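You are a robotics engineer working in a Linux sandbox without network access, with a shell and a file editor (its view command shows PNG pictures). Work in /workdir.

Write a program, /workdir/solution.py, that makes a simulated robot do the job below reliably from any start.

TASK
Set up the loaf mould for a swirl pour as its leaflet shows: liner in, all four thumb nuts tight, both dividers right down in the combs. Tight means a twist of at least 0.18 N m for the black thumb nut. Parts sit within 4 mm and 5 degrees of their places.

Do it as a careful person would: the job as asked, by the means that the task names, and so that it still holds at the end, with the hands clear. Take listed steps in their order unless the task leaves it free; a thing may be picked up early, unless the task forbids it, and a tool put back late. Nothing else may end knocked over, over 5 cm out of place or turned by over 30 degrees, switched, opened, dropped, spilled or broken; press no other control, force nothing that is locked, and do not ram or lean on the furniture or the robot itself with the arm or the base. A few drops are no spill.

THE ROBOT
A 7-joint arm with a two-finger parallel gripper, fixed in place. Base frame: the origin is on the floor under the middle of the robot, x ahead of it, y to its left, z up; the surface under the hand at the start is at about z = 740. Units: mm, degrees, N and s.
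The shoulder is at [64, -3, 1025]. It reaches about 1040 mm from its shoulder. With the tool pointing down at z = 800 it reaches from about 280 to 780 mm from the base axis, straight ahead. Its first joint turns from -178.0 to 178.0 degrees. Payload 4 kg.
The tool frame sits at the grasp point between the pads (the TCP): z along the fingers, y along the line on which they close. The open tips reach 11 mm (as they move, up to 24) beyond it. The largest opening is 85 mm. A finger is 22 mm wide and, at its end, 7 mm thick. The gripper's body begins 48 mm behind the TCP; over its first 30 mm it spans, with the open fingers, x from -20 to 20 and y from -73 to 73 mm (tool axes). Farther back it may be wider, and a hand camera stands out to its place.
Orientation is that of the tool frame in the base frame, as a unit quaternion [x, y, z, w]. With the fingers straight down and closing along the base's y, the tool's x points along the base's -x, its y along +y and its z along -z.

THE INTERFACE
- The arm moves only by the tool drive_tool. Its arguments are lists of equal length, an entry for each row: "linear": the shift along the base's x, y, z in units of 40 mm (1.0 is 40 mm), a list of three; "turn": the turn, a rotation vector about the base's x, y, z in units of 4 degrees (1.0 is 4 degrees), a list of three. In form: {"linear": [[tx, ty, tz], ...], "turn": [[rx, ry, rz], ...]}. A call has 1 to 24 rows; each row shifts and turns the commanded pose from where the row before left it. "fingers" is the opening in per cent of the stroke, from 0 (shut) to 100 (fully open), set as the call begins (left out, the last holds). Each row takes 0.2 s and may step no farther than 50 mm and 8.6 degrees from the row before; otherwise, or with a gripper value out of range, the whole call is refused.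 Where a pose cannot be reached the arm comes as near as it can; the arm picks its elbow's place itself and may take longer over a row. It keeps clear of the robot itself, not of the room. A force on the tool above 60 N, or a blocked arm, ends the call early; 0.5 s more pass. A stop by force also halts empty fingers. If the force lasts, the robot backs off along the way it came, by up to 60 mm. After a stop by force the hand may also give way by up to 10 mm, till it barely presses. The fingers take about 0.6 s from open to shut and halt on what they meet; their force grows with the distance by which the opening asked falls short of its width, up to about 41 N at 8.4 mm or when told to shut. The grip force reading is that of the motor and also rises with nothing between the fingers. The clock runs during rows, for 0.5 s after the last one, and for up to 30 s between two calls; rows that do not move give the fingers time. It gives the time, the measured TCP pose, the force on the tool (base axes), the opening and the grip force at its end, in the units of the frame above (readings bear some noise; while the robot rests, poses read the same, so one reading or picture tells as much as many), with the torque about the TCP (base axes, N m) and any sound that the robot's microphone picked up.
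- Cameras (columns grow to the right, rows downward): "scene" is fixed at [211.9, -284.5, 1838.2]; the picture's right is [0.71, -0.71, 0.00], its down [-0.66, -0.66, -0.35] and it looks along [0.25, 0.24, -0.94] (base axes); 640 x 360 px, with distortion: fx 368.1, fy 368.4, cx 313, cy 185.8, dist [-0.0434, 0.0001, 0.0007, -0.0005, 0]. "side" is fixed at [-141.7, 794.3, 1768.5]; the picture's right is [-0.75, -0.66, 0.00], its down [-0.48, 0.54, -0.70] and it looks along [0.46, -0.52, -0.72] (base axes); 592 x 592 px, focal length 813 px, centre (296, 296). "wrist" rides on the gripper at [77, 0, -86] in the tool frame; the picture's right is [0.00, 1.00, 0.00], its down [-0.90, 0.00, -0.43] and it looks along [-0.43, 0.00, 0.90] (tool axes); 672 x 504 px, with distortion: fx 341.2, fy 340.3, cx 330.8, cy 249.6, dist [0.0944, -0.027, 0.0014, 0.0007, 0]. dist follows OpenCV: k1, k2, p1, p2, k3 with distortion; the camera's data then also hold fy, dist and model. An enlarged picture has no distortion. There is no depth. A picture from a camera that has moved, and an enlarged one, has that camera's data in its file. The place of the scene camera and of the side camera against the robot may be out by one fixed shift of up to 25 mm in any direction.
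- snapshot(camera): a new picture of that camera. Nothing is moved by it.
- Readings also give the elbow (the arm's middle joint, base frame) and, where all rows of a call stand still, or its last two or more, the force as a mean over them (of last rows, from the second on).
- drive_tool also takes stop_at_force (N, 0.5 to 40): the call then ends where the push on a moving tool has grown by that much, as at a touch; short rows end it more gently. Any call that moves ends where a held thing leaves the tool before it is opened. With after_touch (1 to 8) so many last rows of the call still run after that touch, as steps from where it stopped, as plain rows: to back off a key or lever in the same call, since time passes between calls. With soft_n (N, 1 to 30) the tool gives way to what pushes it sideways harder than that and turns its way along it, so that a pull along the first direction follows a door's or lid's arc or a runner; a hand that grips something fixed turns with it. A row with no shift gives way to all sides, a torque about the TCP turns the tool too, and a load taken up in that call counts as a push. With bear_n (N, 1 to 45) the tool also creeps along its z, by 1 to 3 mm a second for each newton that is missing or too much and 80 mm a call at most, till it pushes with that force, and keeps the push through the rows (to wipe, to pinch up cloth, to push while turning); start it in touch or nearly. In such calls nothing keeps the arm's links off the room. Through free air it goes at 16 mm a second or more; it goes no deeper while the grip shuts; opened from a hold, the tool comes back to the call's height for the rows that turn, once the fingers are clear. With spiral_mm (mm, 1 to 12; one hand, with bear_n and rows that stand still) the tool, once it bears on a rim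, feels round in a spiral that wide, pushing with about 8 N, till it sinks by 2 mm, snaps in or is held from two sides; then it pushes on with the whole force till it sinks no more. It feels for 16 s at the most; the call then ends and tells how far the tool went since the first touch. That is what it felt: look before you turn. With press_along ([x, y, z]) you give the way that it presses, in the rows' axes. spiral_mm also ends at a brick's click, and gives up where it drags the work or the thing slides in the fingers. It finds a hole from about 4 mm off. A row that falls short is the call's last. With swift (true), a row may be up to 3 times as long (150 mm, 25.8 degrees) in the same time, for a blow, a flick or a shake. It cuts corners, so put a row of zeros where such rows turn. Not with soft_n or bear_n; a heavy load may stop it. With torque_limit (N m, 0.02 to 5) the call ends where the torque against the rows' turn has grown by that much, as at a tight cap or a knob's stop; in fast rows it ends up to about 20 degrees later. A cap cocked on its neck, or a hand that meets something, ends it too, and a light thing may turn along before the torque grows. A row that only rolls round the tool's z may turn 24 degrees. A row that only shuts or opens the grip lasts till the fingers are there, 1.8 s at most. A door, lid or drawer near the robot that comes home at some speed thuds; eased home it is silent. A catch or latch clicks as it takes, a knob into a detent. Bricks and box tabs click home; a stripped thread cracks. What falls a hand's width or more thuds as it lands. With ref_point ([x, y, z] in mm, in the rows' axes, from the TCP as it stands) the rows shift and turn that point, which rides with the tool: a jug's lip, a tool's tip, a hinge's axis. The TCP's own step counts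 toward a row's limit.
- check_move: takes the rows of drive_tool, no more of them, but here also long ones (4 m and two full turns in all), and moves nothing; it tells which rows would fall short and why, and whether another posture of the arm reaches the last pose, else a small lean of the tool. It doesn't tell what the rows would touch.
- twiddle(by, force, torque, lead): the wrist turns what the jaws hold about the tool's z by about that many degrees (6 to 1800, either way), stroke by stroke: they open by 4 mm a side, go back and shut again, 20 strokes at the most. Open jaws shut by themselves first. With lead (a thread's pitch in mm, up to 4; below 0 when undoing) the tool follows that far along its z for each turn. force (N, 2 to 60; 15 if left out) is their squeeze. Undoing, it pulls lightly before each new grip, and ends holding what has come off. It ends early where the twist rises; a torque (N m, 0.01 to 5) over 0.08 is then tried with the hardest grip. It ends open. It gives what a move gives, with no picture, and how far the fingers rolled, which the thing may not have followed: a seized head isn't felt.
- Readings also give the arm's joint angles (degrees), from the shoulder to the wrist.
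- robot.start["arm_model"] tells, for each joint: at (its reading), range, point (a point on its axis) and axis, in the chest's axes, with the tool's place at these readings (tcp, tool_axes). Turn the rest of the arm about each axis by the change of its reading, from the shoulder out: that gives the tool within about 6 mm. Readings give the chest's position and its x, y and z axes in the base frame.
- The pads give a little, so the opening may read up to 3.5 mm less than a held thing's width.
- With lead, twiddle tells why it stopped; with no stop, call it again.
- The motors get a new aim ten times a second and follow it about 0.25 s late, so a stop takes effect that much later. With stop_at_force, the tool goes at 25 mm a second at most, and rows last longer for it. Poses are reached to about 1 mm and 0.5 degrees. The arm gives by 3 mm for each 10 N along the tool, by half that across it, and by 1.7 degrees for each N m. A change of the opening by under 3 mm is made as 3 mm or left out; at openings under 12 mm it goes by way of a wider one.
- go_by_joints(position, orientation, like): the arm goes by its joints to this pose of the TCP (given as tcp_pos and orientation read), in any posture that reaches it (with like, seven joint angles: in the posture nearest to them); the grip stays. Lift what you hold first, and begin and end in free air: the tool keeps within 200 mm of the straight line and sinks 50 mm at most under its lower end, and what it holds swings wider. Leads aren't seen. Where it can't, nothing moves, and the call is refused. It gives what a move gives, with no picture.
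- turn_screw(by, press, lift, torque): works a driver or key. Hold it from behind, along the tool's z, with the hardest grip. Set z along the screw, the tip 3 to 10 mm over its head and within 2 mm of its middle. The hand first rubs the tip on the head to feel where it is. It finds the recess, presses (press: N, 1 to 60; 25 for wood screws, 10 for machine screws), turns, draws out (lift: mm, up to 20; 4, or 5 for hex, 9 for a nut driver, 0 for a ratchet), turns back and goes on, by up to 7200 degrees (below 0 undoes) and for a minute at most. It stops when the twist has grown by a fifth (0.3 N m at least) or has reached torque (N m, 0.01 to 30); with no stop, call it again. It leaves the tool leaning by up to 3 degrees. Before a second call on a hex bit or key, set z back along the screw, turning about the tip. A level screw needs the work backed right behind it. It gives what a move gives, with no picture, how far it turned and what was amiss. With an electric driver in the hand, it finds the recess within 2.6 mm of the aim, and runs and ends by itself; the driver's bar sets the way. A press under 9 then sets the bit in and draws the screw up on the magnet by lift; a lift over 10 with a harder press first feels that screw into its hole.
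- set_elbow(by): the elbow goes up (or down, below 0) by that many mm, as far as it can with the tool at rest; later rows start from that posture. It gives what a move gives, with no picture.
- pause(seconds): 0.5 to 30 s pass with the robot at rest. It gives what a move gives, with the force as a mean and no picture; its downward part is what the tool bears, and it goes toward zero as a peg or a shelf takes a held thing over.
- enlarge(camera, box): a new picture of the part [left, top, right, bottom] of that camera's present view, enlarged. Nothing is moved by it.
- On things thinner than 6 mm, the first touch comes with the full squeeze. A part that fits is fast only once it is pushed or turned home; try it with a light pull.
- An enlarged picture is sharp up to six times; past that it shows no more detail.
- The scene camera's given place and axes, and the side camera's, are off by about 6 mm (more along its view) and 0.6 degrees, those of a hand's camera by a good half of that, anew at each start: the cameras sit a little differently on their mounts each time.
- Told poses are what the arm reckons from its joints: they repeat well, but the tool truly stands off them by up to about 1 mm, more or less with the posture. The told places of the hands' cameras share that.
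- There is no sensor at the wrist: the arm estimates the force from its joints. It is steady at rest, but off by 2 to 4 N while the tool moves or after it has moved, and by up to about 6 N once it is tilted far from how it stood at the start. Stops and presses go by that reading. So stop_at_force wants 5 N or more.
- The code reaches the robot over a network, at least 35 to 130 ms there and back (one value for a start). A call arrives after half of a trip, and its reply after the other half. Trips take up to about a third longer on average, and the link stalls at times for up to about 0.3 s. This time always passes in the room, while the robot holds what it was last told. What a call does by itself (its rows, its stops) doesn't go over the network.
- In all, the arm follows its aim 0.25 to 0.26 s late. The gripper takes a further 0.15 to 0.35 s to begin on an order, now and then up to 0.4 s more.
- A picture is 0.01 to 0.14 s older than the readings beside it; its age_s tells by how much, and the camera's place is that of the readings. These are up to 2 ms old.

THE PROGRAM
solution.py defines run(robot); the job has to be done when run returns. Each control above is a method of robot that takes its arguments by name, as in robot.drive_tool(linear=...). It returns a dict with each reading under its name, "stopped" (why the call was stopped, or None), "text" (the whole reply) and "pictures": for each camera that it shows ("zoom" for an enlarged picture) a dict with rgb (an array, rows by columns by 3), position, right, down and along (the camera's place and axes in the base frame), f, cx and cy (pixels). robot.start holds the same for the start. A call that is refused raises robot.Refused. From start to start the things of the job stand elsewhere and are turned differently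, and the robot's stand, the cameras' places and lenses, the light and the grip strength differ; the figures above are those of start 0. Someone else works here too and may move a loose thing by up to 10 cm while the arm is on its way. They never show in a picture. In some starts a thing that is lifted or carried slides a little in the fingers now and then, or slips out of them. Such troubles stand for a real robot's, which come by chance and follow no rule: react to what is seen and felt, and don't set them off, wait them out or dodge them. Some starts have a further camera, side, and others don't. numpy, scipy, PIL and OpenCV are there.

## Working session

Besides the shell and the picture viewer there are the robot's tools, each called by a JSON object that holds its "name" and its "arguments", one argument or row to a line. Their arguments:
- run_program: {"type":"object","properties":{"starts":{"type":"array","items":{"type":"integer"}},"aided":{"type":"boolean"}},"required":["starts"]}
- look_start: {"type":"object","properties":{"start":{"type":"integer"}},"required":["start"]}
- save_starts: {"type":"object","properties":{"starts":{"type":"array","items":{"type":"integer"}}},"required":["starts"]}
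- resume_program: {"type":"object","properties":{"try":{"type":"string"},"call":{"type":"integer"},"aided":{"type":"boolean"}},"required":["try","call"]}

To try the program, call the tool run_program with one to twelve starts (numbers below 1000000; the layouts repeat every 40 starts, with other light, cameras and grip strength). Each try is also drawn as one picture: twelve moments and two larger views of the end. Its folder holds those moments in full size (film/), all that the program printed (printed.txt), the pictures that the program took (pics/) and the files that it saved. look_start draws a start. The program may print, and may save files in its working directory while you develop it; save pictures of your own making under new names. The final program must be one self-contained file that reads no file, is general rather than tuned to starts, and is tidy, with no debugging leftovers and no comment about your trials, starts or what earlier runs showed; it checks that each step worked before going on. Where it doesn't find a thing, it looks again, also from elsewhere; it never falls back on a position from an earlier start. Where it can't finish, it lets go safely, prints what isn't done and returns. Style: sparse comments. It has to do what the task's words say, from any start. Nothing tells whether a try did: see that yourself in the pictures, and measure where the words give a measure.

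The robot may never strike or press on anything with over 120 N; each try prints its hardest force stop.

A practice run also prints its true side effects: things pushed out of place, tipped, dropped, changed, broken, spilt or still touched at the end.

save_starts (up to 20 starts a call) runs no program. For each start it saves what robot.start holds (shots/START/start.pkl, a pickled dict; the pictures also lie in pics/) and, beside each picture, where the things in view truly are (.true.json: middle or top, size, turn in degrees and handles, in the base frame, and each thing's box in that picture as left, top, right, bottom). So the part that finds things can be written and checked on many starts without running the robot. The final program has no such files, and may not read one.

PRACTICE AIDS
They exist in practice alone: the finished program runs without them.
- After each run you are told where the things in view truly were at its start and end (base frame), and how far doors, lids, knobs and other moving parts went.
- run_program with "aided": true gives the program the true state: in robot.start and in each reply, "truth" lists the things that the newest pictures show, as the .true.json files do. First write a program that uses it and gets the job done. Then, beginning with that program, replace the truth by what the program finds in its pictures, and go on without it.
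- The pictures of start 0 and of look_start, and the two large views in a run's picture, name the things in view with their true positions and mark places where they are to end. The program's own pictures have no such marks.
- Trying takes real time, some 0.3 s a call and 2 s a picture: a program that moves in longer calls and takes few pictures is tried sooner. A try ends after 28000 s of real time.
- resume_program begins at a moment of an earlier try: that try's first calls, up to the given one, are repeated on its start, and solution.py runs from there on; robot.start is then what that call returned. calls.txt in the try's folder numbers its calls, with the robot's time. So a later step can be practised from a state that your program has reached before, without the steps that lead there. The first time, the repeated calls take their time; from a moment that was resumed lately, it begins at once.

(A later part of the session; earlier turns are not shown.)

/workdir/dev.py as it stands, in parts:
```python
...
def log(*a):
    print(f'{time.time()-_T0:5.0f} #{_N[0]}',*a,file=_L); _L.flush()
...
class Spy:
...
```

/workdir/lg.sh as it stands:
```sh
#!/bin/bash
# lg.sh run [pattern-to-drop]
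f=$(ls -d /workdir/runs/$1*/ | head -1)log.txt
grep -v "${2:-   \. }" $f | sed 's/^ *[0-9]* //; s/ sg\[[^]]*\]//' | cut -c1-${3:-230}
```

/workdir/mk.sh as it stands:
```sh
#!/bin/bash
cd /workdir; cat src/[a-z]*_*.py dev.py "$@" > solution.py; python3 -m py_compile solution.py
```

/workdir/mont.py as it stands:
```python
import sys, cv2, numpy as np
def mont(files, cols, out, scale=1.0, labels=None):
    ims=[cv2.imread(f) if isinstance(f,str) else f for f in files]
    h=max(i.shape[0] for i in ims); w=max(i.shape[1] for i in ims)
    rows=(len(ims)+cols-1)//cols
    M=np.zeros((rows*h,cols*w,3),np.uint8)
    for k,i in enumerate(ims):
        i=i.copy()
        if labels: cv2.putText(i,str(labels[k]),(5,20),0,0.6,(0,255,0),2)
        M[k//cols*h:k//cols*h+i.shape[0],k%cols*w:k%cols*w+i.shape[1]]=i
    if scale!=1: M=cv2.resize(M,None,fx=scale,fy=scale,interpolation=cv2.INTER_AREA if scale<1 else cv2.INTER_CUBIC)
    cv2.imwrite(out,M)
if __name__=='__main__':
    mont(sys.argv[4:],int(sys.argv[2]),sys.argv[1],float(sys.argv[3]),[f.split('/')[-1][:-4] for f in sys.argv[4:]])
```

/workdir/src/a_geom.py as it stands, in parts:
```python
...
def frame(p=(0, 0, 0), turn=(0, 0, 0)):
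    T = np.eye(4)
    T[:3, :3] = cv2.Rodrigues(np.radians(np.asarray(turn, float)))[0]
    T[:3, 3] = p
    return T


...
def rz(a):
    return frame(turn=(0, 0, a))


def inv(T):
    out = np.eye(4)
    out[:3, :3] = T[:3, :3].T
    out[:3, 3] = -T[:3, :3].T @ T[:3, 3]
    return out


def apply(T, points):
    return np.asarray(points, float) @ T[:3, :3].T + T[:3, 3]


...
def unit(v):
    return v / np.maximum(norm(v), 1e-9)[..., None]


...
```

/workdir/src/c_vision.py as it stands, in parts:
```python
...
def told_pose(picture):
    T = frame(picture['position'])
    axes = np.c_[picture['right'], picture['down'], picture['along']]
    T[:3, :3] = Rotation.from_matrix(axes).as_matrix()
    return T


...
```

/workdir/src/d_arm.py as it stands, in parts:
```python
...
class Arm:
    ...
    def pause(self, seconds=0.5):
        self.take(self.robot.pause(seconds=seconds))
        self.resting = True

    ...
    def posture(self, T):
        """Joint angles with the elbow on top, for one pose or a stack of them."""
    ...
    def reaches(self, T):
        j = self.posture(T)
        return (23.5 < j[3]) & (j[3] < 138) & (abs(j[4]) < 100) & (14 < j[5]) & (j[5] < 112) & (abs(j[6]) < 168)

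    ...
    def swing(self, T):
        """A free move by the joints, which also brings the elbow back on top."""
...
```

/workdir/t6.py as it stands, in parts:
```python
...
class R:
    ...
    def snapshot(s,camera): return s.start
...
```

View /workdir/v/a.jpg

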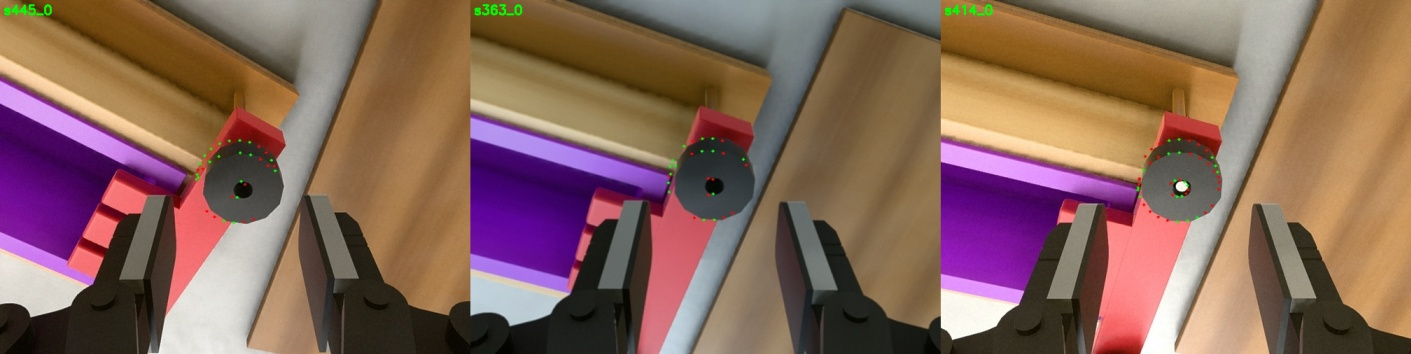

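View /workdir/v/b.jpg

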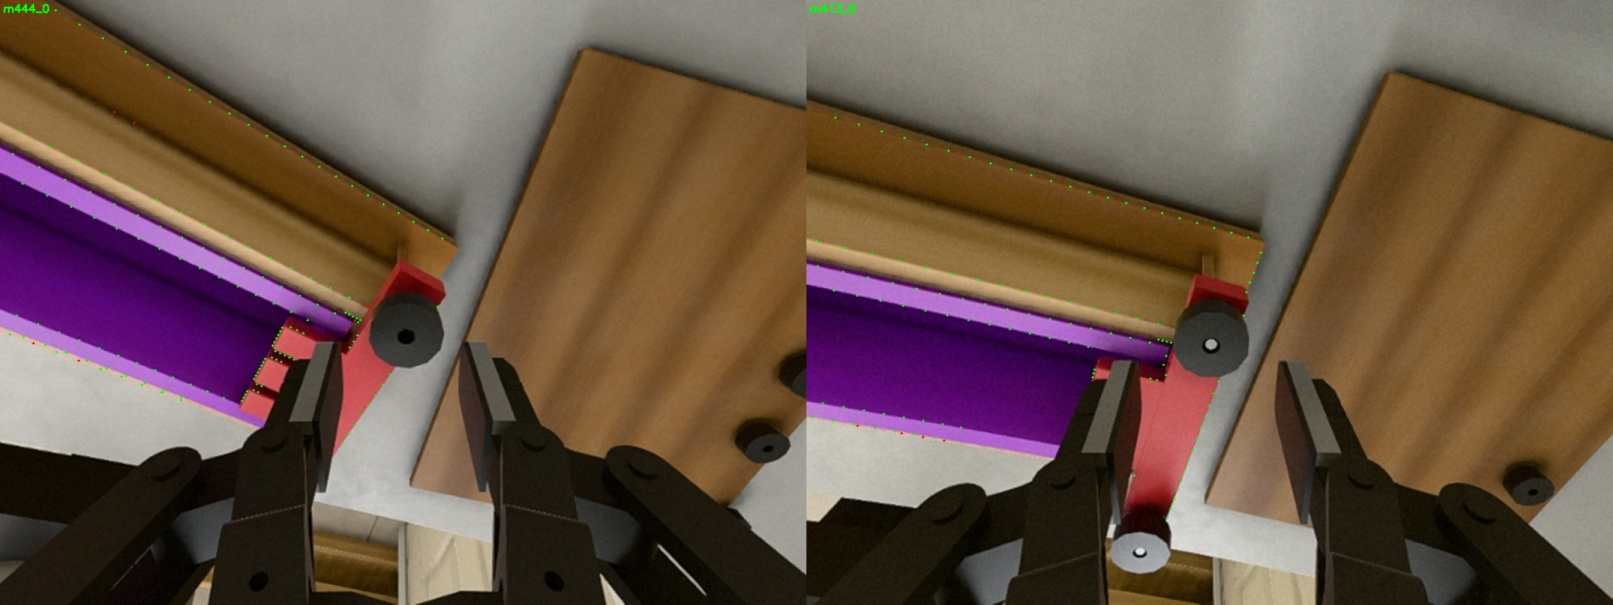

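```bash
cd /workdir && for s in 111 113 114; do echo == $s; grep -E " (cal|placed) " runs/034_start$s/log.txt | sed 's/^ *[0-9]* //; s/ sg\[[^]]*\]//; s/  */ /g' | cut -c1-210; done; ./lg.sh 034_start111 | awk '{n=substr($1,2)+0; if(n>=240 && n<=432) print}' | grep -E "mould|REL|height" | sed 's/  */ /g'
```

```text
== 111
#26 cal [-1.21 2.07 0.5 ][ 0.22 -0.02 0.26] [463.23 -72.94 760.04 y78.33 t0.08] 0.9929441949967928
#72 placed long wall [0.2 0.36 0.18][-0.78 -0.09 0.03] [501.72 -80.58 829.41 y78.41 t0.79] sh0.98/0.98/176 TRUTH [-0.3 -0.8 -0.9] tilt 0/0.8 yaw 78.0
#108 placed long wall [ 1.1 -0.09 0.35][ 0.35 0.02 -0.18] [424.36 -65.70 829.54 y-101.81 t0.30] sh0.87/0.87/177 TRUTH [ 0.2 0.5 -1. ] tilt 0/0.3 yaw -102.0
#151 placed short wall [-0.46 0.17 -0.01][-0.04 -0.54 -0.11] [437.41 -193.77 829.59 y-10.74 t0.56] sh1.00/1.00/84 TRUTH [ 0.3 -0.1 -1.1] tilt 0/0.6 yaw -101.0
#194 placed short wall [-0.13 -0.05 -0.43][-0.07 -0.45 -0.04] [488.04 47.85 829.02 y-10.69 t0.55] sh1.00/1.00/84 TRUTH [ 0.6 0.4 -0.5] tilt 0/0.6 yaw -101.0
#227 placed liner [ 0.09 0.9 -0.6 ][-0.15 -0.13 -0.34] [462.75 -71.02 832.73 y78.00 t0.23] sh0.98/0.98/305 TRUTH [ 0.2 -1.1 -0.2] tilt 0/0.2 yaw -12.0
#260 placed comb [-0.85 1.76 -0.08][ 0.91 -0.07 -0.37] [436.60 -205.41 843.18 y167.98 t0.91] sh0.85/0.89/279 TRUTH [-0.5 0.6 0. ] tilt 0/0.9 yaw 78.0
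#332 placed comb [0.74 0.53 0.09][ 0.94 -0.13 0.34] [491.62 60.06 843.15 y-11.37 t0.96] sh0.82/0.89/273 TRUTH [1.2 0.3 0.1] tilt 0/1.0 yaw -101.0
== 113
#26 cal [-2.64 -0.09 -2.12][ 0.03 -0.13 -0.42] [471.08 -85.62 760.90 y91.50 t0.02] 0.9890180878552972
#72 placed long wall [-0.5 -0.46 0.11][-0.42 -0.06 0.07] [511.13 -85.30 830.12 y91.57 t0.44] sh0.87/0.83/180 TRUTH [-0.8 0.4 -1.6] tilt 0/0.4 yaw 91.0
#107 placed long wall [0.21 0. 0.64][ 0.34 -0.19 0.11] [431.31 -86.15 830.42 y-88.41 t0.40] sh0.83/0.86/185 TRUTH [ 0.7 0.4 -1.9] tilt 0/0.4 yaw -89.0
#150 placed short wall [-0.75 0.08 -0.09][-0.08 -0.72 -0.37] [473.37 -209.26 830.51 y0.82 t0.77] sh1.00/1.00/84 TRUTH [-0.9 -1.7 -2. ] tilt 0/0.8 yaw -89.0
#193 placed short wall [-0.36 0.04 0.38][-0.09 -0.49 0.34] [467.36 37.86 830.51 y1.52 t0.56] sh1.00/1.00/84 TRUTH [ 0.3 -0.8 -2. ] tilt 0/0.6 yaw -88.0
#226 placed liner [ 2.06 1.75 -0.54][ 0.19 -0.26 0.15] [472.49 -86.41 834.04 y-88.47 t0.43] sh0.98/0.99/306 TRUTH [ 1.4 0.3 -1.6] tilt 0/0.4 yaw -179.0
#259 placed comb [-1.08 1.27 0.42][ 1.01 0.1 -0.51] [474.69 -220.83 844.49 y-179.03 t1.01] sh0.80/0.87/284 TRUTH [ 0.5 0.5 -1.2] tilt 0/1.0 yaw 91.0
#291 placed comb [0.74 0.18 0.86][ 1.44 -0.4 0.02] [467.37 49.47 844.47 y1.50 t1.52] sh0.81/0.90/268 TRUTH [ 0.2 -1.2 -1.1] tilt 0/1.5 yaw -89.0
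== 114
#26 cal [-0.57 -2.53 3.38][ 0.1 -0.07 0.04] [513.98 -149.96 759.86 y89.69 t0.10] 0.9395674300254453
#72 placed long wall [ 0.04 0.17 -0.06][-0.77 -0.01 -0.07] [554.01 -150.32 829.78 y89.65 t0.74] sh0.88/0.86/209 TRUTH [ 1.3 -0.5 -1.3] tilt 0/0.7 yaw 90.0
#107 placed long wall [0.26 0.06 0.53][ 0.43 -0.2 -0.01] [474.07 -149.70 829.47 y-90.20 t0.52] sh0.85/0.90/209 TRUTH [ 0.1 1.6 -1. ] tilt 0/0.5 yaw -90.0
#150 placed short wall [-0.12 -0.48 0.19][-0.08 -0.57 -0.34] [512.97 -274.11 829.55 y-0.35 t0.64] sh1.00/1.00/84 TRUTH [ 1.6 0.1 -1.1] tilt 0/0.6 yaw -90.0
#193 placed short wall [ 0.27 -0.1 0.45][-0.12 -0.72 -0.03] [514.51 -26.69 829.69 y0.04 t0.79] sh1.00/1.00/84 TRUTH [ 1. 0.7 -1.2] tilt 0/0.8 yaw -90.0
#226 placed liner [-1.52 1.34 -0.53][-0.26 0.15 0.18] [512.51 -150.83 832.74 y89.89 t0.37] sh0.97/0.98/304 TRUTH [-0. -1.3 -0.2] tilt 0/0.4 yaw 0.0
#258 placed comb [-0.47 0.84 -0.6 ][ 0.5 -0.01 -0.57] [513.90 -285.31 843.04 y179.09 t0.47] sh0.88/0.90/276 TRUTH [-0.9 -0.9 0.1] tilt 0/0.5 yaw 89.0
#289 placed comb [ 0.5 -0.36 1.05][ 0.81 -0.35 -0.17] [515.13 -15.04 843.69 y-0.40 t0.92] sh0.88/0.91/262 TRUTH [ 0.9 0.4 -0.5] tilt 0/0.9 yaw -91.0
#246 mould [ 0.36 0.15 -0.14][-0.02 0.03 0.01] 0.86/174
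#249 mould [-0.21 -0.21 0.14][ 0.02 -0.01 0.09] 0.80/128
#249 REL [ 0.4 0.17 33.09][-0.36 0.17 0.42]
#251 height 26.991625893160574
#252 height spiral -1.2196085291880507
#260 mould [-0.04 0.22 -0.08][-0.03 0. -0.09] 0.77/433
#297 mould [ 0.09 0.12 -0.06][ 0.03 0.01 -0.04] 0.78/1522
#318 mould [-0.14 -0.46 0.03][-0. -0.01 0.02] 0.84/172
#321 mould [-0.11 -0.12 -0. ][ 0.02 0. -0.02] 0.73/128
#321 REL [-0.98 0.55 33.74][-0.62 -0.13 0.03]
#323 height 7.135088349856858
#324 height spiral -1.4562526646424914
#332 mould [-1.41 0.24 -0.18][-0.04 -0.01 -0.03] 0.77/492
#428 mould [ 1.64 0.17 -0.18][ 0.02 -0. 0.1 ] 0.66/227
#432 mould [-0.09 0.19 -0.07][-0. -0.01 -0. ] 0.61/218
#432 REL [ 0.32 -0.14 20.13][-0.05 0.17 -0.24]
```

```bash
cd /workdir && ls runs/034_start111 | grep -E "^m2[4-6]" ; python3 mont.py v/b.jpg 2 0.62 runs/034_start111/m246_0.jpg runs/034_start111/m249_0.jpg runs/034_start111/m260_0.jpg runs/034_start111/m260_1.jpg; ./lg.sh 034_start111 NOTHING 220 | awk '{n=substr($1,2)+0; if(n>=250 && n<=253) print}'
```

```text
m246_0.jpg
m249_0.jpg
m260_0.jpg
m260_1.jpg
#250    . drive 1 [ 0.56  0.12 -1.18] {} t 378.9 p 440.3 -189.7 884.7 F -0.1 1.2 -0.6 M -0.15 0.03 0.15 g 50.8 25.4 j -54 32 -40 104 26 52 -9
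#251    . drive 9 [ -0.42   0.21 -33.98] {'stop_at_force': 8} t 380.3 p 440.8 -190.1 879.7 F -0.2 1.0 -0.2 M -0.14 0.05 0.21 g 50.8 25.9 j -53 33 -39 104 26 52 -10 stopped in row 4: the force on the tool changed by as mu
#251 height 26.991625893160574
#252    . drive 3 [0. 0. 0.] {'bear_n': 12, 'press_along': [0, 0, -1], 'spiral_mm': 3} t 388.4 p 440.3 -191.4 851.4 F -0.4 1.2 -0.2 M -0.27 -0.04 0.21 g 50.8 25.8 j -51 35 -36 106 28 47 -11 the tool went since the first 
#252 height spiral -1.2196085291880507
#253    . drive 1 [0. 0. 0.] {'fingers': 75.29411764705883} t 389.6 p 440.3 -191.4 851.4 F -0.1 1.1 -0.7 M -0.26 -0.02 0.22 g 64.0 0.1 j -51 35 -36 106 28 47 -11
```

View /workdir/v/b.jpg

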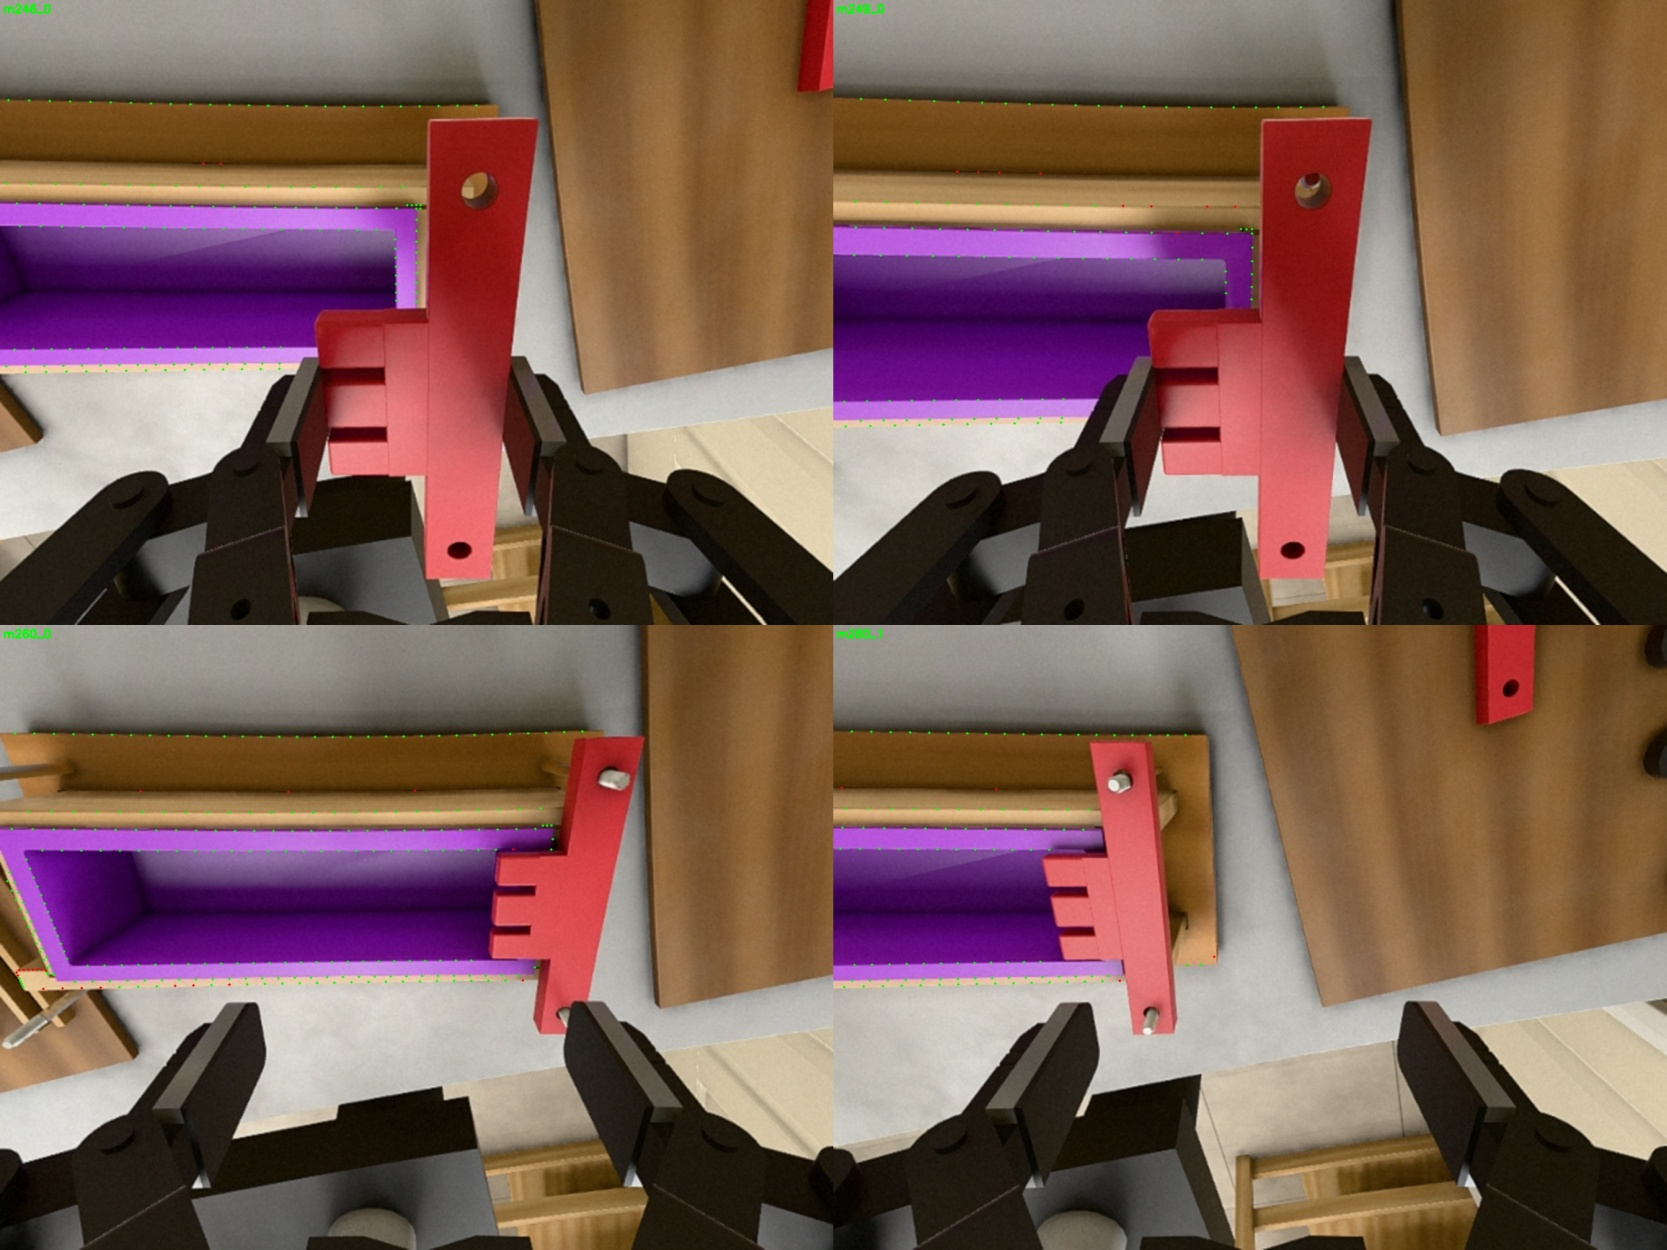

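```bash
cd /workdir && ./lg.sh 034_start110 | awk '{n=substr($1,2)+0; if(n>=115) print}' | grep -v "mould \|carried\|stock long\|stock div\|stock comb\|stock liner\|spots\|REL" | sed 's/  */ /g; s/\[ /[/g' | cut -c1-200 | tail -62; ls runs/034_start110/drop*
```

```text
#169 no short wall 32 0.70/163 hue 1.00 [407.81 5.68 793.83][-3.45 -2.49 86.99] 
#169 no short wall 26 0.73/113 hue 1.00 [398.85 -154.16 793.54][-1.94 -2.46 86.97] 
#169 stock short wall 230 0.92/551 hue 0.98 [394.47 139.16 759.88][114.59 -7.3 -3.82] TRUTH [0.5 0.1 0. ] tilt 116/114.8 yaw 83.0
#169 plan 26 of 2684 rests 216 best 468 usual False 5.0+10.0 w74.0 slant 20 [0. 13.88 -8.17][35.18 -35.18 84.92]
#183 closer 3 [-0.15 0.08 -0.19][0.54 -0.17 -0.06] [100, 100, 100, 100] 0.92/239 TRUTH [0.7 0.1 0.2] tilt 116/115.3 yaw 83.0
#216 stock short wall 206 0.96/451 hue 1.00 [545.63 153.57 785.85][-0.6 0.48 172.99] TRUTH [-0.4 0.5 -0.9] tilt 0/0.5 yaw -97.0
#216 no short wall 30 0.77/113 hue 1.00 [397.26 -182.22 793.43][-2.07 -2.18 86.8 ] 
#216 no short wall 14 0.66/86 hue 0.93 [482.91 -186.91 785.99][0.16 -0.32 89.1 ] 
#216 stock short wall 234 0.96/507 hue 0.99 [394.62 139.11 760.18][-9.44 -148.71 94.91] TRUTH [-0.4 0.1 0.1] tilt 116/114.9 yaw 83.0
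#216 plan 26 of 2684 rests 216 best 37 usual False 25.0+10.0 w74.0 slant 20 [0. -13.88 0. ][-35.18 -35.18 -84.92]
#230 closer 3 [0.27 -0.14 -0.44][1.41 -0.02 0.16] [74, 74, 74, 74] 0.86/204 TRUTH [-0.7 0.3 0.6] tilt 116/113.5 yaw 83.0
#263 stock short wall 210 0.97/450 hue 1.00 [545.61 153.55 785.78][-0.55 0.33 172.9 ] TRUTH [-0.4 0.5 -0.8] tilt 0/0.4 yaw -97.0
#263 no short wall 34 0.82/106 hue 1.00 [396.93 -182.51 792.85][-1.97 -1.98 86.7 ] 
#263 plan 34 of 2684 rests 216 best 600 usual False 4.8+9.2 w74.0 slant 15 [0. 0. 29.83][119.27 -119.27 15.7 ]
#276 closer 3 [0.15 0.06 -0.45][-0.03 0.11 -0.02] [92, 92, 92, 92] 0.95/204 TRUTH [-0.6 0.4 -0.3] tilt 0/0.5 yaw -97.0
#280 SLIPPED short wall
#280 SAVE slip280 280
#307 stock short wall 192 0.97/410 hue 1.00 [554.07 151.66 785.65][-0.49 0.64 173.05] TRUTH [0.1 -0.3 -0.6] tilt 0/0.5 yaw -97.0
#307 plan 33 of 2684 rests 216 best 601 usual False 4.8+9.2 w74.0 slant 15 [0. 0. 29.83][-119.27 -119.27 -15.7 ]
#320 closer 3 [0.13 -0.37 -0.16][-0.36 -0.23 0.06] [87, 87, 87, 87] 0.95/192 TRUTH [-0. 0. -0.5] tilt 0/0.1 yaw -97.0
#324 rest [580.72 -166.03 774.18][-0. -0. -92.99] 3.2 room 6.0 slant 15
#333 in hand [-0.85 -0.07 1.06][-0.15 0.4 0.09] 0.97/128 TRUTH [1. 1. 0.2] tilt 1/0.3 yaw -3.0
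#335 down [0.59 0.5 -0.29][-0.12 -0.03 0.34]
#338 plan 457 of 2684 rests 0 best 0 usual True 0.7+0.0 w12.0 slant 0 [-5. 0. 38.69][180. 0. 0.]
#350 closer 3 [0.37 0.26 0.22][0.31 -0.08 -0.22] [137, 137, 137, 137] 0.98/286 TRUTH [0.6 0.1 -0.4] tilt 0/0.3 yaw -3.0
#356 SAVE held2 356
#364 size short wall grip [3.66 0.01 -4.14][0.03 -0.66 -0.2 ] 0.78/0.83/177 TRUTH [0.3 -0.9 0.1] tilt 0/0.7 yaw 87.0
#373 size short wall grip [3.65 0.33 -4.15][0.04 -0.67 -0.65] 0.80/0.80/174 TRUTH [1.1 -0.7 -0.3] tilt 0/0.4 yaw 87.0
#375 height 5.4145303560217
#376 height push 3.613002750318671
#384 placed short wall [1.71 0.15 3.61][-0.1 -0.05 0.69] [445.80 -199.91 832.30 y-2.57 t0.08] sh1.00/1.00/84 TRUTH [0.2 -1. 0.2] tilt 1/0.1 yaw 88.0
#389 hover short wall [445.84 -199.77 832.36 y-2.43 t0.07] sh0.69/0.78/42
#393 SAVE held2 393
#402 size short wall grip [4.92 0.33 -4.05][-0.57 -0.52 -0.31] 0.83/0.82/174 TRUTH [0.3 -0.8 0.4] tilt 0/0.8 yaw 87.0
#411 size short wall grip [4.86 0.32 -4.02][-0.49 -0.53 -0.34] 0.79/0.81/174 TRUTH [1.3 -0.6 0.2] tilt 1/0.3 yaw 87.0
#413 height -0.13572031945412277
#421 placed short wall [-0.02 0.34 -0.11][0.02 -0.54 0.15] [443.60 -199.52 828.61 y-3.02 t0.66] sh1.00/1.00/84 TRUTH [0. -0.5 -0.1] tilt 0/0.7 yaw 87.0
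#421 SAVE done3 421
#428 cand short wall 0.55 [417.77 50.27 819.72 y85.82 t0.00] sh0.78/0.78/18
#428 cand short wall 0.54 [689.99 100.03 819.76 y92.18 t0.01] sh0.62/0.51/42
#428 cand short wall 0.52 [414.61 -0.01 819.68 y87.07 t0.00] sh1.00/1.00/10
#428 cand short wall 0.52 [567.58 250.30 819.18 y173.22 t0.01] sh0.56/0.48/84
#428 cand short wall 0.52 [498.37 258.80 819.06 y173.10 t0.01] sh0.52/0.38/84
#432 hover short wall [692.06 97.59 819.77 y89.91 t0.01] sh0.38/0.29/42
#458 no short wall 46 0.71/221 hue 0.79 [494.71 29.52 784.08][-122.25 131.72 -0.23] 
#458 no short wall 22 0.80/74 hue 1.00 [409.81 -56.55 783.6 ][-3.15 -2.65 86.72] 
#458 no short wall 9 0.60/86 hue 0.82 [414.8 26.4 782.73][-3.75 -3.42 87.05] 
#458 stock short wall 232 0.94/522 hue 1.00 [394.35 138.69 759.45][114.62 -7.35 -4.05] TRUTH [0.7 0.8 0.3] tilt 116/114.8 yaw 83.0
#458 plan 26 of 2684 rests 216 best 288 usual False 5.0+9.9 w74.0 slant 20 [0. 13.88 0. ][35.18 -35.18 84.92]
#470 closer 3 [0.03 0.53 -0.77][0.36 179.93 -2.43] [62, 74, 74, 62] 0.86/204 TRUTH [-0.7 0.2 -1.1] tilt 116/66.7 yaw 83.0
#470 plan 26 of 2684 rests 216 best 289 usual False 5.0+9.9 w74.0 slant 22 [0. 13.88 0. ][100.84 100.84 -41.77]
#483 closer 3 [0.26 0.18 0.48][1.75 0.05 -0.07] [74, 74, 74, 74] 0.86/205 TRUTH [-1. -0. -1.6] tilt 116/68.5 yaw 83.0
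#515 no short wall 23 0.94/52 hue 0.50 [405.01 -159.08 783.84][-2.99 -4. 87.89] 
#515 no short wall 22 0.77/81 hue 0.78 [411.06 -45.83 783.45][-3.92 -2.88 87.64] 
#515 no short wall 14 0.66/85 hue 0.83 [414.89 28.37 786.26][-2.86 -3.64 88.26] 
#542 no short wall 32 0.87/85 hue 1.00 [409.84 -61.61 785.13][-4.62 -1.82 87.12] 
#542 no short wall 13 0.69/68 hue 1.00 [412.47 -12.25 783.6 ][-2.87 -3.06 86.83] 
#542 no short wall 9 0.61/82 hue 0.89 [414.76 27.01 784.26][-3.88 -2.42 87.22] 
#571 no short wall 14 0.67/82 hue 0.82 [404.53 -182.5 784.41][-2.03 -2.07 88.06] 
#596 no short wall 12 0.85/33 hue 0.10 [406.54 -176.41 785.17][-121.16 133.01 0.36] 
#596 no liner 22 0.62/177 hue 0.00 [445.23 -80.99 789.78][-0.39 1.34 87.06] 
#596 TROUBLE no short wall in sight
runs/034_start110/drop0169.pkl
runs/034_start110/drop0216.pkl
runs/034_start110/drop0263.pkl
runs/034_start110/drop0307.pkl
runs/034_start110/drop0458.pkl
runs/034_start110/drop0515.pkl
runs/034_start110/drop0542.pkl
runs/034_start110/drop0571.pkl
runs/034_start110/drop0596.pkl
```

```bash
cd /workdir && ./lg.sh 034_start110 NOTHING 240 | awk '{n=substr($1,2)+0; if((n>=183 && n<=188)||(n>=230&&n<=234)||(n>=276&&n<=280)||(n>=483&&n<=488)) print}' | grep " \. " | sed 's/  */ /g; s/\[ /[/g'; ./lg.sh 034_start110 | awk '{n=substr($1,2)+0; if(n>=115&&n<150) print}' | sed 's/  */ /g' | cut -c1-170 | grep -v cand; python3 mont.py v/b.jpg 3 0.9 runs/034_start110/c183_2.jpg runs/034_start110/c483_2.jpg runs/034_start110/c276_2.jpg
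```

```text
#184 . drive 1 [0. 0. 0.] {'fingers': 100.0} t 299.3 p 396.7 161.6 833.2 F 0.1 -1.6 0.2 M 0.23 0.12 0.08 g 85.1 0.1 j 40 35 3 106 17 54 -146
#185 . drive 2 [-1.98 -20.95 -57.01] {'stop_at_force': 10} t 302.5 p 394.8 144.3 787.3 F 1.2 -0.1 4.4 M 0.15 0.22 -0.09 g 85.1 0.2 j 38 39 4 111 17 44 -145 stopped in row 2: the force on the tool changed by as much a
#186 . drive 1 [0. 0. 0.] {'fingers': 100.0} t 303.4 p 394.9 145.0 787.3 F 0.7 0.9 6.0 M 0.16 0.31 0.06 g 85.1 0.1 j 38 39 4 111 17 44 -145
#187 . drive 3 [1.03 9.71 28.37] {} t 304.7 p 395.9 154.5 815.2 F 1.3 -2.0 -1.7 M 0.21 0.4 -0.08 g 85.1 0.1 j 39 36 4 108 16 50 -145
#188 . drive 1 [0.8 7.1 18. ] {} t 305.7 p 396.7 161.2 833.2 F -0.1 -1.5 1.4 M 0.27 0.22 -0.08 g 85.1 0.1 j 40 35 4 106 16 53 -145
#231 . drive 1 [0. 0. 0.] {'fingers': 100.0} t 381.5 p 396.7 153.8 829.2 F 1.8 0.6 1.5 M -0.04 0.35 0.01 g 85.1 0.0 j 38 35 3 107 17 53 -145
#232 . drive 2 [-2.53 -19.66 -55.86] {'stop_at_force': 10} t 384.4 p 394.8 140.7 788.8 F 0.2 -0.9 4.5 M 0.44 0.12 -0.11 g 85.1 0.0 j 39 39 5 111 18 45 -147 stopped in row 2: the force on the tool changed by as much a
#233 . drive 1 [0. 0. 0.] {'fingers': 100.0} t 385.3 p 394.7 140.4 789.3 F -0.7 -0.8 4.6 M 0.54 0.16 0.12 g 85.1 0.0 j 39 39 5 110 18 46 -147
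#234 . drive 3 [0.87 10.69 28.02] {} t 386.5 p 395.9 151.1 816.7 F -0.2 0.7 -1.3 M -0.11 -0.07 0.07 g 85.1 0.0 j 40 37 5 108 17 51 -146
#277 . drive 1 [0. 0. 0.] {'fingers': 100.0} t 456.9 p 543.6 138.4 874.5 F -0.2 -0.2 -2.4 M -0.03 -0.08 -0.12 g 85.1 0.0 j 6 34 -2 96 -18 48 87
#278 . drive 2 [2.11 15.14 -59.28] {'stop_at_force': 10} t 460.0 p 545.9 153.6 814.6 F 0.0 -0.6 -0.3 M 0.1 -0.16 0.03 g 85.1 0.0 j 6 40 -4 98 -19 38 88
#279 . drive 1 [0. 0. 0.] {'fingers': 0.0} t 461.9 p 546.0 153.7 815.5 F -1.4 -1.1 2.6 M 0.18 -0.22 0.05 g 73.6 40.0 j 6 40 -4 98 -19 39 88
#280 . drive 3 [0. 0. 30.] {} t 463.1 p 546.0 153.8 844.9 F 0.0 -0.7 -1.6 M 0.09 -0.18 -0.16 g 64.1 1.7 j 7 37 -3 97 -18 43 87
#484 . drive 1 [0. 0. 0.] {'fingers': 100.0} t 782.3 p 396.7 156.0 829.0 F 0.2 -0.4 -1.6 M 0.06 0.08 -0.05 g 85.1 0.0 j 40 36 3 106 17 54 -146
#485 . drive 2 [-2.8 -21.44 -55.63] {'stop_at_force': 10} t 785.1 p 395.9 142.2 790.4 F 2.2 -1.0 2.2 M 0.38 0.48 -0.01 g 85.1 0.0 j 39 40 4 108 19 48 -148 stopped in row 2: the force on the tool changed by as much a
#486 . drive 1 [0. 0. 0.] {'fingers': 100.0} t 786.0 p 395.3 142.0 790.4 F 1.9 -0.1 3.0 M 0.26 0.49 -0.2 g 85.1 0.0 j 39 40 4 108 19 49 -148
#487 . drive 3 [1.26 11.62 27.63] {} t 787.4 p 395.6 153.3 817.2 F -0.3 -0.4 0.0 M 0.2 0.09 -0.06 g 85.1 0.0 j 41 38 4 106 18 54 -147
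#488 . drive 1 [1.1 2.7 11.8] {} t 788.3 p 397.3 155.8 829.4 F -0.5 0.7 -0.6 M -0.23 -0.03 -0.05 g 85.1 0.1 j 39 36 3 106 17 54 -146
#118 hover short wall [415.67 169.77 819.31 y173.01 t0.04] sh1.00/1.00/42
#122 SAVE held2 122
#131 size short wall grip [ 5.99 -0.01 -4.16][ -0.68 -0.01 179.77] 0.63/0.58/177 TRUTH [ 2.1 0.1 -18.2] tilt 5/0.4 yaw -93.0
#131 mould [ 0.13 -0.27 0.46][-0.1 -0.02 -0.06] 0.72/604
#140 size short wall grip [-2.67 0.26 -3.83][ 7. 0.85 179.18] 0.53/0.49/168 TRUTH [ -2.6 -0.8 -21.4] tilt 19/4.7 yaw -93.0
#140 ASKEW
#142 SLIPPED short wall
#142 SAVE slip142 142
#146 carried [-0.06 0.1 0.76][-0.07 -0.1 0.34] [ 14. -19. 0. 123. 6. 55. -16.] [18.7, -18.6, 3.4, 122.8, 8.4, 54.9, -19.2]
```

View /workdir/v/b.jpg

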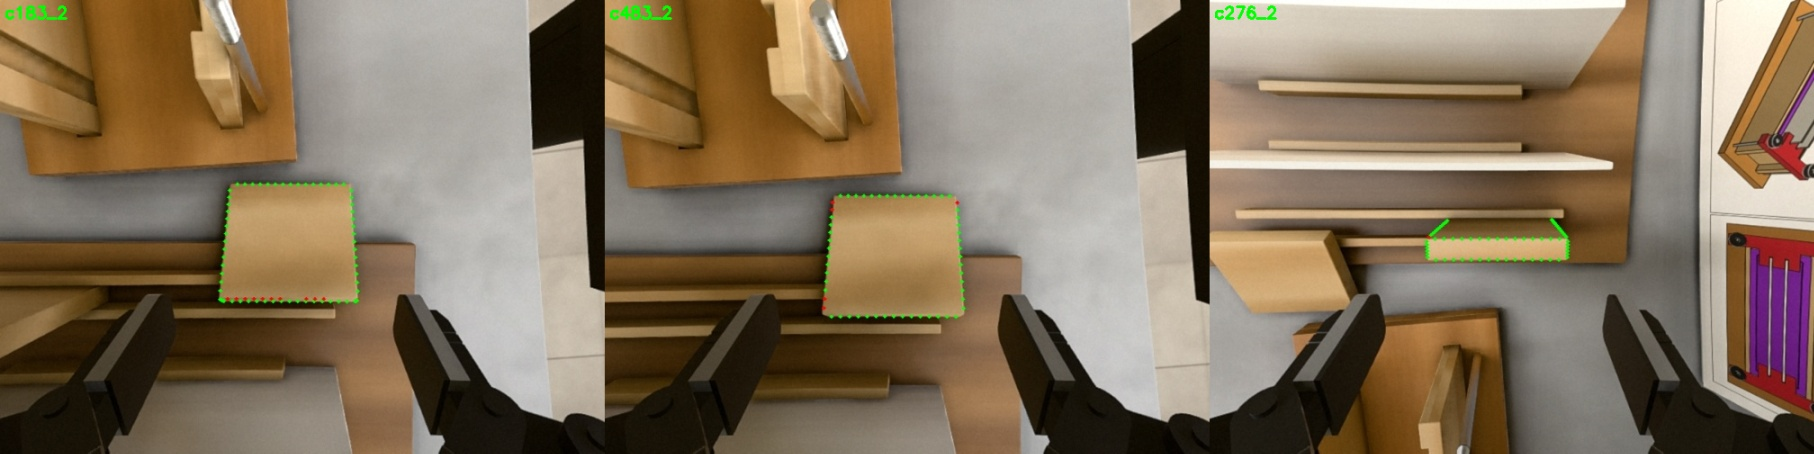

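```bash
cd /workdir && cat t19.py; grep "stock div" runs/034_start110/log.txt | head -4 | cut -c1-200; cp solution.py /tmp/sol_034.py; cat > solution.py <<'E'
def run(robot):
    for c in ('scene','side','wrist'):
        try: robot.snapshot(camera=c)
        except robot.Refused as e: print(e)
    p=robot.snapshot(camera='scene')['pictures']['scene']
    import numpy as np
    for c in ('scene','side'):
        try:
            p=robot.snapshot(camera=c)['pictures'][c]
            d=np.array([395,170,810])-p['position']; z=d@p['along']
            u,v=p['cx']+p['f']*(d@p['right'])/z,p['cy']+p['f']*(d@p['down'])/z; h=p['f']*150/z
            robot.enlarge(camera=c,box=[int(u-h),int(v-h),int(u+h),int(v+h)])
        except robot.Refused as e: print(e)
E
sed -n 183,187p runs/034_start110/calls.txt | cut -c1-150
```

```text
# offline stock + plan on the deliberate drops
exec(open('/workdir/ld.py').read())
import sys
src=open('/workdir/dev.py').read().replace("_L=open('log.txt','w')","_L=sys.stdout"); exec(src)
def mkarm(s):
    st=pickle.load(open(f'/workdir/shots/{s%40}/start.pkl','rb')); a=Arm.__new__(Arm); model=st['arm_model']; joints=np.array(model['point'])
    a.shoulder=np.array(st['chest position'])+(*joints[0,:2],joints[1,2]); a.upper,a.fore=norm(joints[3]-joints[1]),norm(joints[5]-joints[3]); a.wrist=norm(model['tcp']-joints[5]); return a
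class R: pass
LW=lambda s: shift(0,s*WALL_Y,WALL_TOP)@rz(90+90*s)
P={LONG:LW(1),SHORT:shift(DADO_X,0,69)@rz(90),LINER:shift(0,0,73),COMB:shift(ROD_X,0,83)@rz(-90),DIVIDER:shift(0,10,103)}
def mkjob(f):
    d=pickle.load(open(f,'rb')); s=int(re.search(r'start(\d+)',f)[1])
    j=Job.__new__(Job); j.arm=mkarm(s); j.arm.robot=R(); j.arm.robot.truth=d['truth']; j.base=d['base']; j.top=j.base[2,3]; j.placed=[(SH[n],T) for n,T in d['placed']]; j.loose=[]; j.held=None
    c=f'/workdir/v/boards{s}.pkl'
    if 'boards' in d: pickle.dump(d['boards'],open(c,'wb'))
    if not os.path.exists(c):
        fs=sorted(glob.glob(os.path.dirname(f)+'/view*.pkl')); views=[getview(os.path.dirname(f),int(g[-8:-4])) for g in fs]; out={}
        for shape,y in ((RACK,LEFT),(BOARD,RIGHT)):
            vs=sorted([v for v in views if v.hand[2,3]>1030],key=lambda v:abs(v.hand[1,3]-y))[:4]
            _,T=search(shape,vs,751,(500,y),220,np.arange(-45,45,1.5),1)[0]; fit=Fit([(shape,SAME)],T,vs,(3,3,.3,.1,.1,2)); print(shape.name,pf(fit))
            out[shape.name]=fit.T if fit.share>.35 else shift(j.base[0,3],j.base[1,3]+(325 if y>0 else -325),751)
        pickle.dump(out,open(c,'wb'))
    b=pickle.load(open(c,'rb')); j.boards={s:b[s.name] for s in (BOARD,RACK)}
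    return j,d
if __name__=='__main__':
  for f in sorted(glob.glob(sys.argv[1])):
    j,d=mkjob(f); shape=SH[d['shape']]; views=[getview(os.path.dirname(f),n) for n in d['views']]
    print('=====',f[14:-4],shape.name); r=Rescue(j,shape,d.get('place',P[shape])); log('grasps',len(r.grasps))
    draw=lambda *a:0; j.check_mould(views); r.sort_out(views,d['c']); pickle.dump(([(s.name,T) for s,T in j.loose],r.spots),open(f+'.stock','wb'))
    stock=j.loose
    for s,T in stock:
        if s is shape:
            j.loose=[p for p in stock if p[1] is not T]; r.plan(T)
  296 #169   stock divider 252 0.99/510 hue 0.82 [486.86 210.13 800.82][ -0.14  -1.56 172.95] TRUTH [-0.2  0.1  0.2] tilt 1/1.0 yaw -7.0
  296 #169   stock divider 218 0.94/492 hue 0.85 [492.8  257.79 800.75][  0.07   2.84 172.93] TRUTH [-0.3  0.8  0.2] tilt 2/1.9 yaw -7.0
  393 #216   stock divider 262 0.99/532 hue 0.78 [486.99 208.04 800.88][ -0.54  -6.74 172.82] TRUTH [-0.   0.   0.1] tilt 5/4.5 yaw -7.0
  393 #216   stock divider 178 0.94/408 hue 0.87 [492.82 257.87 800.74][ -0.05   2.87 172.92] TRUTH [-0.3  0.9  0.2] tilt 2/1.9 yaw -7.0
183 298.3 s snapshot
184 299.3 s drive_tool
185 302.5 s drive_tool
186 303.4 s drive_tool
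187 304.7 s drive_tool
```

{"name": "resume_program", "arguments": {
  "try": "034_start110",
  "call": 186,
  "aided": true
}}

```text
start 110: the program ran to its end; ended at 305 s after 8 calls; force stops 0; side effects: lm divider1 is still touched; picture: runs/035_start110/film.png
truly, at the start (base frame, mm): grooved mould base middle [451.0, -76.0, 798.0], turned -93.0 degrees; purple mould liner middle [503.0, -310.0, 787.0], turned -94.0 degrees; long mould wall middle [505.0, 353.0, 789.0], turned -7.0 degrees; short mould wall middle [417.0, 169.0, 785.0], turned -97.0 degrees; red comb clamp middle [347.0, -423.0, 758.0], turned -88.0 degrees; swirl divider middle [493.0, 257.0, 801.0], turned -7.0 degrees; long mould wall middle [499.0, 303.0, 789.0], turned -7.0 degrees; short mould wall middle [546.0, 153.0, 785.0], turned -97.0 degrees; red comb clamp middle [513.0, -417.0, 758.0], turned -88.0 degrees; swirl divider middle [488.0, 213.0, 801.0], turned -7.0 degrees; black thumb nut middle [335.0, -490.0, 758.0], turned 177.0 degrees; black thumb nut middle [395.0, -533.0, 750.0], turned -76.0 degrees; black thumb nut middle [460.0, -530.0, 752.0], turned 134.0 degrees; black thumb nut middle [538.0, -490.0, 758.0], turned 2.0 degrees; fittings board middle [429.0, -397.0, 745.0], turned -88.0 degrees; carton leaflet middle [791.0, -300.0, 873.0], turned -90.0 degrees
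truly, at the end (base frame, mm): grooved mould base middle [451.0, -76.0, 798.0], turned -93.0 degrees; purple mould liner middle [503.0, -310.0, 787.0], turned -94.0 degrees; long mould wall middle [407.0, -74.0, 791.0], turned -93.0 degrees; short mould wall middle [395.0, 139.0, 760.0], turned 83.0 degrees; red comb clamp middle [347.0, -423.0, 758.0], turned -88.0 degrees; swirl divider middle [493.0, 257.0, 801.0], turned -7.0 degrees; long mould wall middle [490.0, -79.0, 790.0], turned 87.0 degrees; short mould wall middle [546.0, 153.0, 785.0], turned -97.0 degrees; red comb clamp middle [513.0, -417.0, 758.0], turned -88.0 degrees; swirl divider middle [488.0, 209.0, 801.0], turned -7.0 degrees; black thumb nut middle [335.0, -490.0, 758.0], turned 177.0 degrees; black thumb nut middle [395.0, -533.0, 750.0], turned -76.0 degrees; black thumb nut middle [460.0, -530.0, 752.0], turned 134.0 degrees; black thumb nut middle [538.0, -490.0, 758.0], turned 2.0 degrees; slotted parts board middle [493.0, 256.0, 753.0], turned -97.0 degrees; loaf mould leaflet middle [790.0, 209.0, 873.0], turned -91.0 degrees
```

```bash
cd /workdir && ls runs/035_start110/pics | head -20; f=$(ls runs/035_start110/pics/*zoom.png); python3 mont.py v/b.jpg 2 1 $f
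```

```text
219_scene.json
219_scene.png
220_side.json
220_side.png
221_wrist.json
221_wrist.png
222_scene.json
222_scene.png
223_scene.json
223_scene.png
224_zoom.json
224_zoom.png
225_side.json
225_side.png
226_zoom.json
226_zoom.png
```

View /workdir/v/b.jpg

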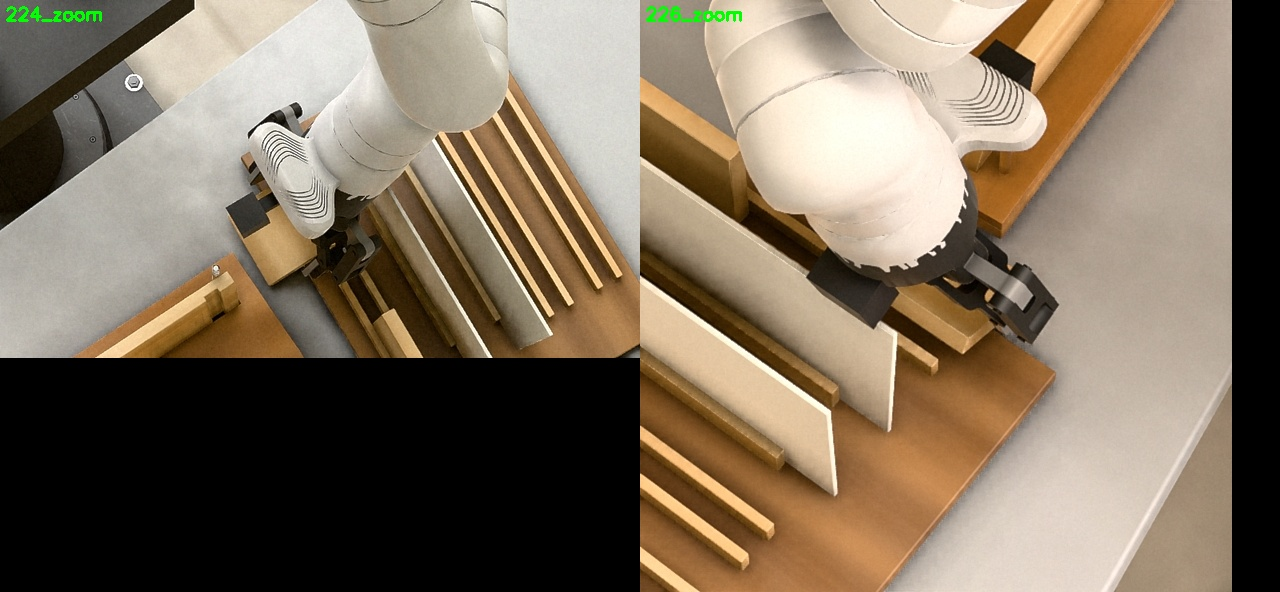

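```bash
cd /workdir && cat > e18.py <<'E'

def run(robot):
    robot=Spy(robot); arm=Arm(robot); p=robot.start['pictures']['side']; cam=told_pose(p); out=[]
    c=np.array([330,300,1120.]); s=unit(c-cam[:3,3]); r=unit(np.cross(cam[:3,1],s)); z=np.cross(s,r)
    T=frame(c+90*z); T[:3,:3]=np.c_[r,np.cross(z,r),z]
    for spin in (0,90,180,270):
        P=T@rz(spin); log(spin,arm.posture(P).round(),arm.reaches(P))
        try: arm.swing(P)
        except robot.Refused as e: log(e); continue
        arm.pause(); d=apply(inv(cam),c); u,v=p['cx']+p['f']*d[0]/d[2],p['cy']+p['f']*d[1]/d[2]; h=p['f']*150/d[2]
        q=robot.enlarge(camera='side',box=[int(u-h),int(v-h),int(u+h),int(v+h)])['pictures']['zoom']
        out.append((arm.pose,arm.gap,dict(q)))
    pickle.dump(out,open('hand.pkl','wb'))
E
./mk.sh e18.py
```

```text
(no output)
```

{"name": "run_program", "arguments": {
  "starts": [0],
  "aided": true
}}

```text
start 0: the program ran to its end; ended at 45 s after 13 calls; force stops 0; side effects: none; picture: runs/036_start0/film.png
truly, at the start (base frame, mm): grooved mould base middle [476.0, -32.0, 798.0], turned -95.0 degrees; purple mould liner middle [452.0, -275.0, 787.0], turned -90.0 degrees; long mould wall middle [419.0, 380.0, 789.0], turned 1.0 degrees; short mould wall middle [356.0, 186.0, 785.0], turned -89.0 degrees; red comb clamp middle [369.0, -373.0, 758.0], turned -90.0 degrees; swirl divider middle [420.0, 284.0, 801.0], turned 1.0 degrees; long mould wall middle [419.0, 330.0, 789.0], turned 1.0 degrees; short mould wall middle [486.0, 188.0, 785.0], turned -89.0 degrees; red comb clamp middle [535.0, -373.0, 758.0], turned -90.0 degrees; swirl divider middle [420.0, 239.0, 801.0], turned 1.0 degrees; black thumb nut middle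 [364.0, -438.0, 758.0], turned -76.0 degrees; black thumb nut middle [417.0, -447.0, 758.0], turned 0.0 degrees; black thumb nut middle [499.0, -483.0, 752.0], turned 162.0 degrees; black thumb nut middle [558.0, -487.0, 750.0], turned -63.0 degrees; slotted parts board middle [420.0, 282.0, 753.0], turned -89.0 degrees
truly, at the end (base frame, mm): grooved mould base middle [476.0, -32.0, 798.0], turned -95.0 degrees; purple mould liner middle [452.0, -275.0, 787.0], turned -90.0 degrees; long mould wall middle [419.0, 380.0, 789.0], turned 1.0 degrees; short mould wall middle [356.0, 186.0, 785.0], turned -89.0 degrees; red comb clamp middle [369.0, -373.0, 758.0], turned -90.0 degrees; swirl divider middle [420.0, 284.0, 801.0], turned 1.0 degrees; long mould wall middle [419.0, 330.0, 789.0], turned 1.0 degrees; short mould wall middle [486.0, 188.0, 785.0], turned -89.0 degrees; red comb clamp middle [535.0, -373.0, 758.0], turned -90.0 degrees; swirl divider middle [420.0, 239.0, 801.0], turned 1.0 degrees; black thumb nut middle [364.0, -438.0, 758.0], turned -76.0 degrees; black thumb nut middle [417.0, -447.0, 758.0], turned 0.0 degrees; black thumb nut middle [499.0, -483.0, 752.0], turned 162.0 degrees; black thumb nut middle [558.0, -487.0, 750.0], turned -63.0 degrees; slotted parts board middle [420.0, 282.0, 753.0], turned -89.0 degrees
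```

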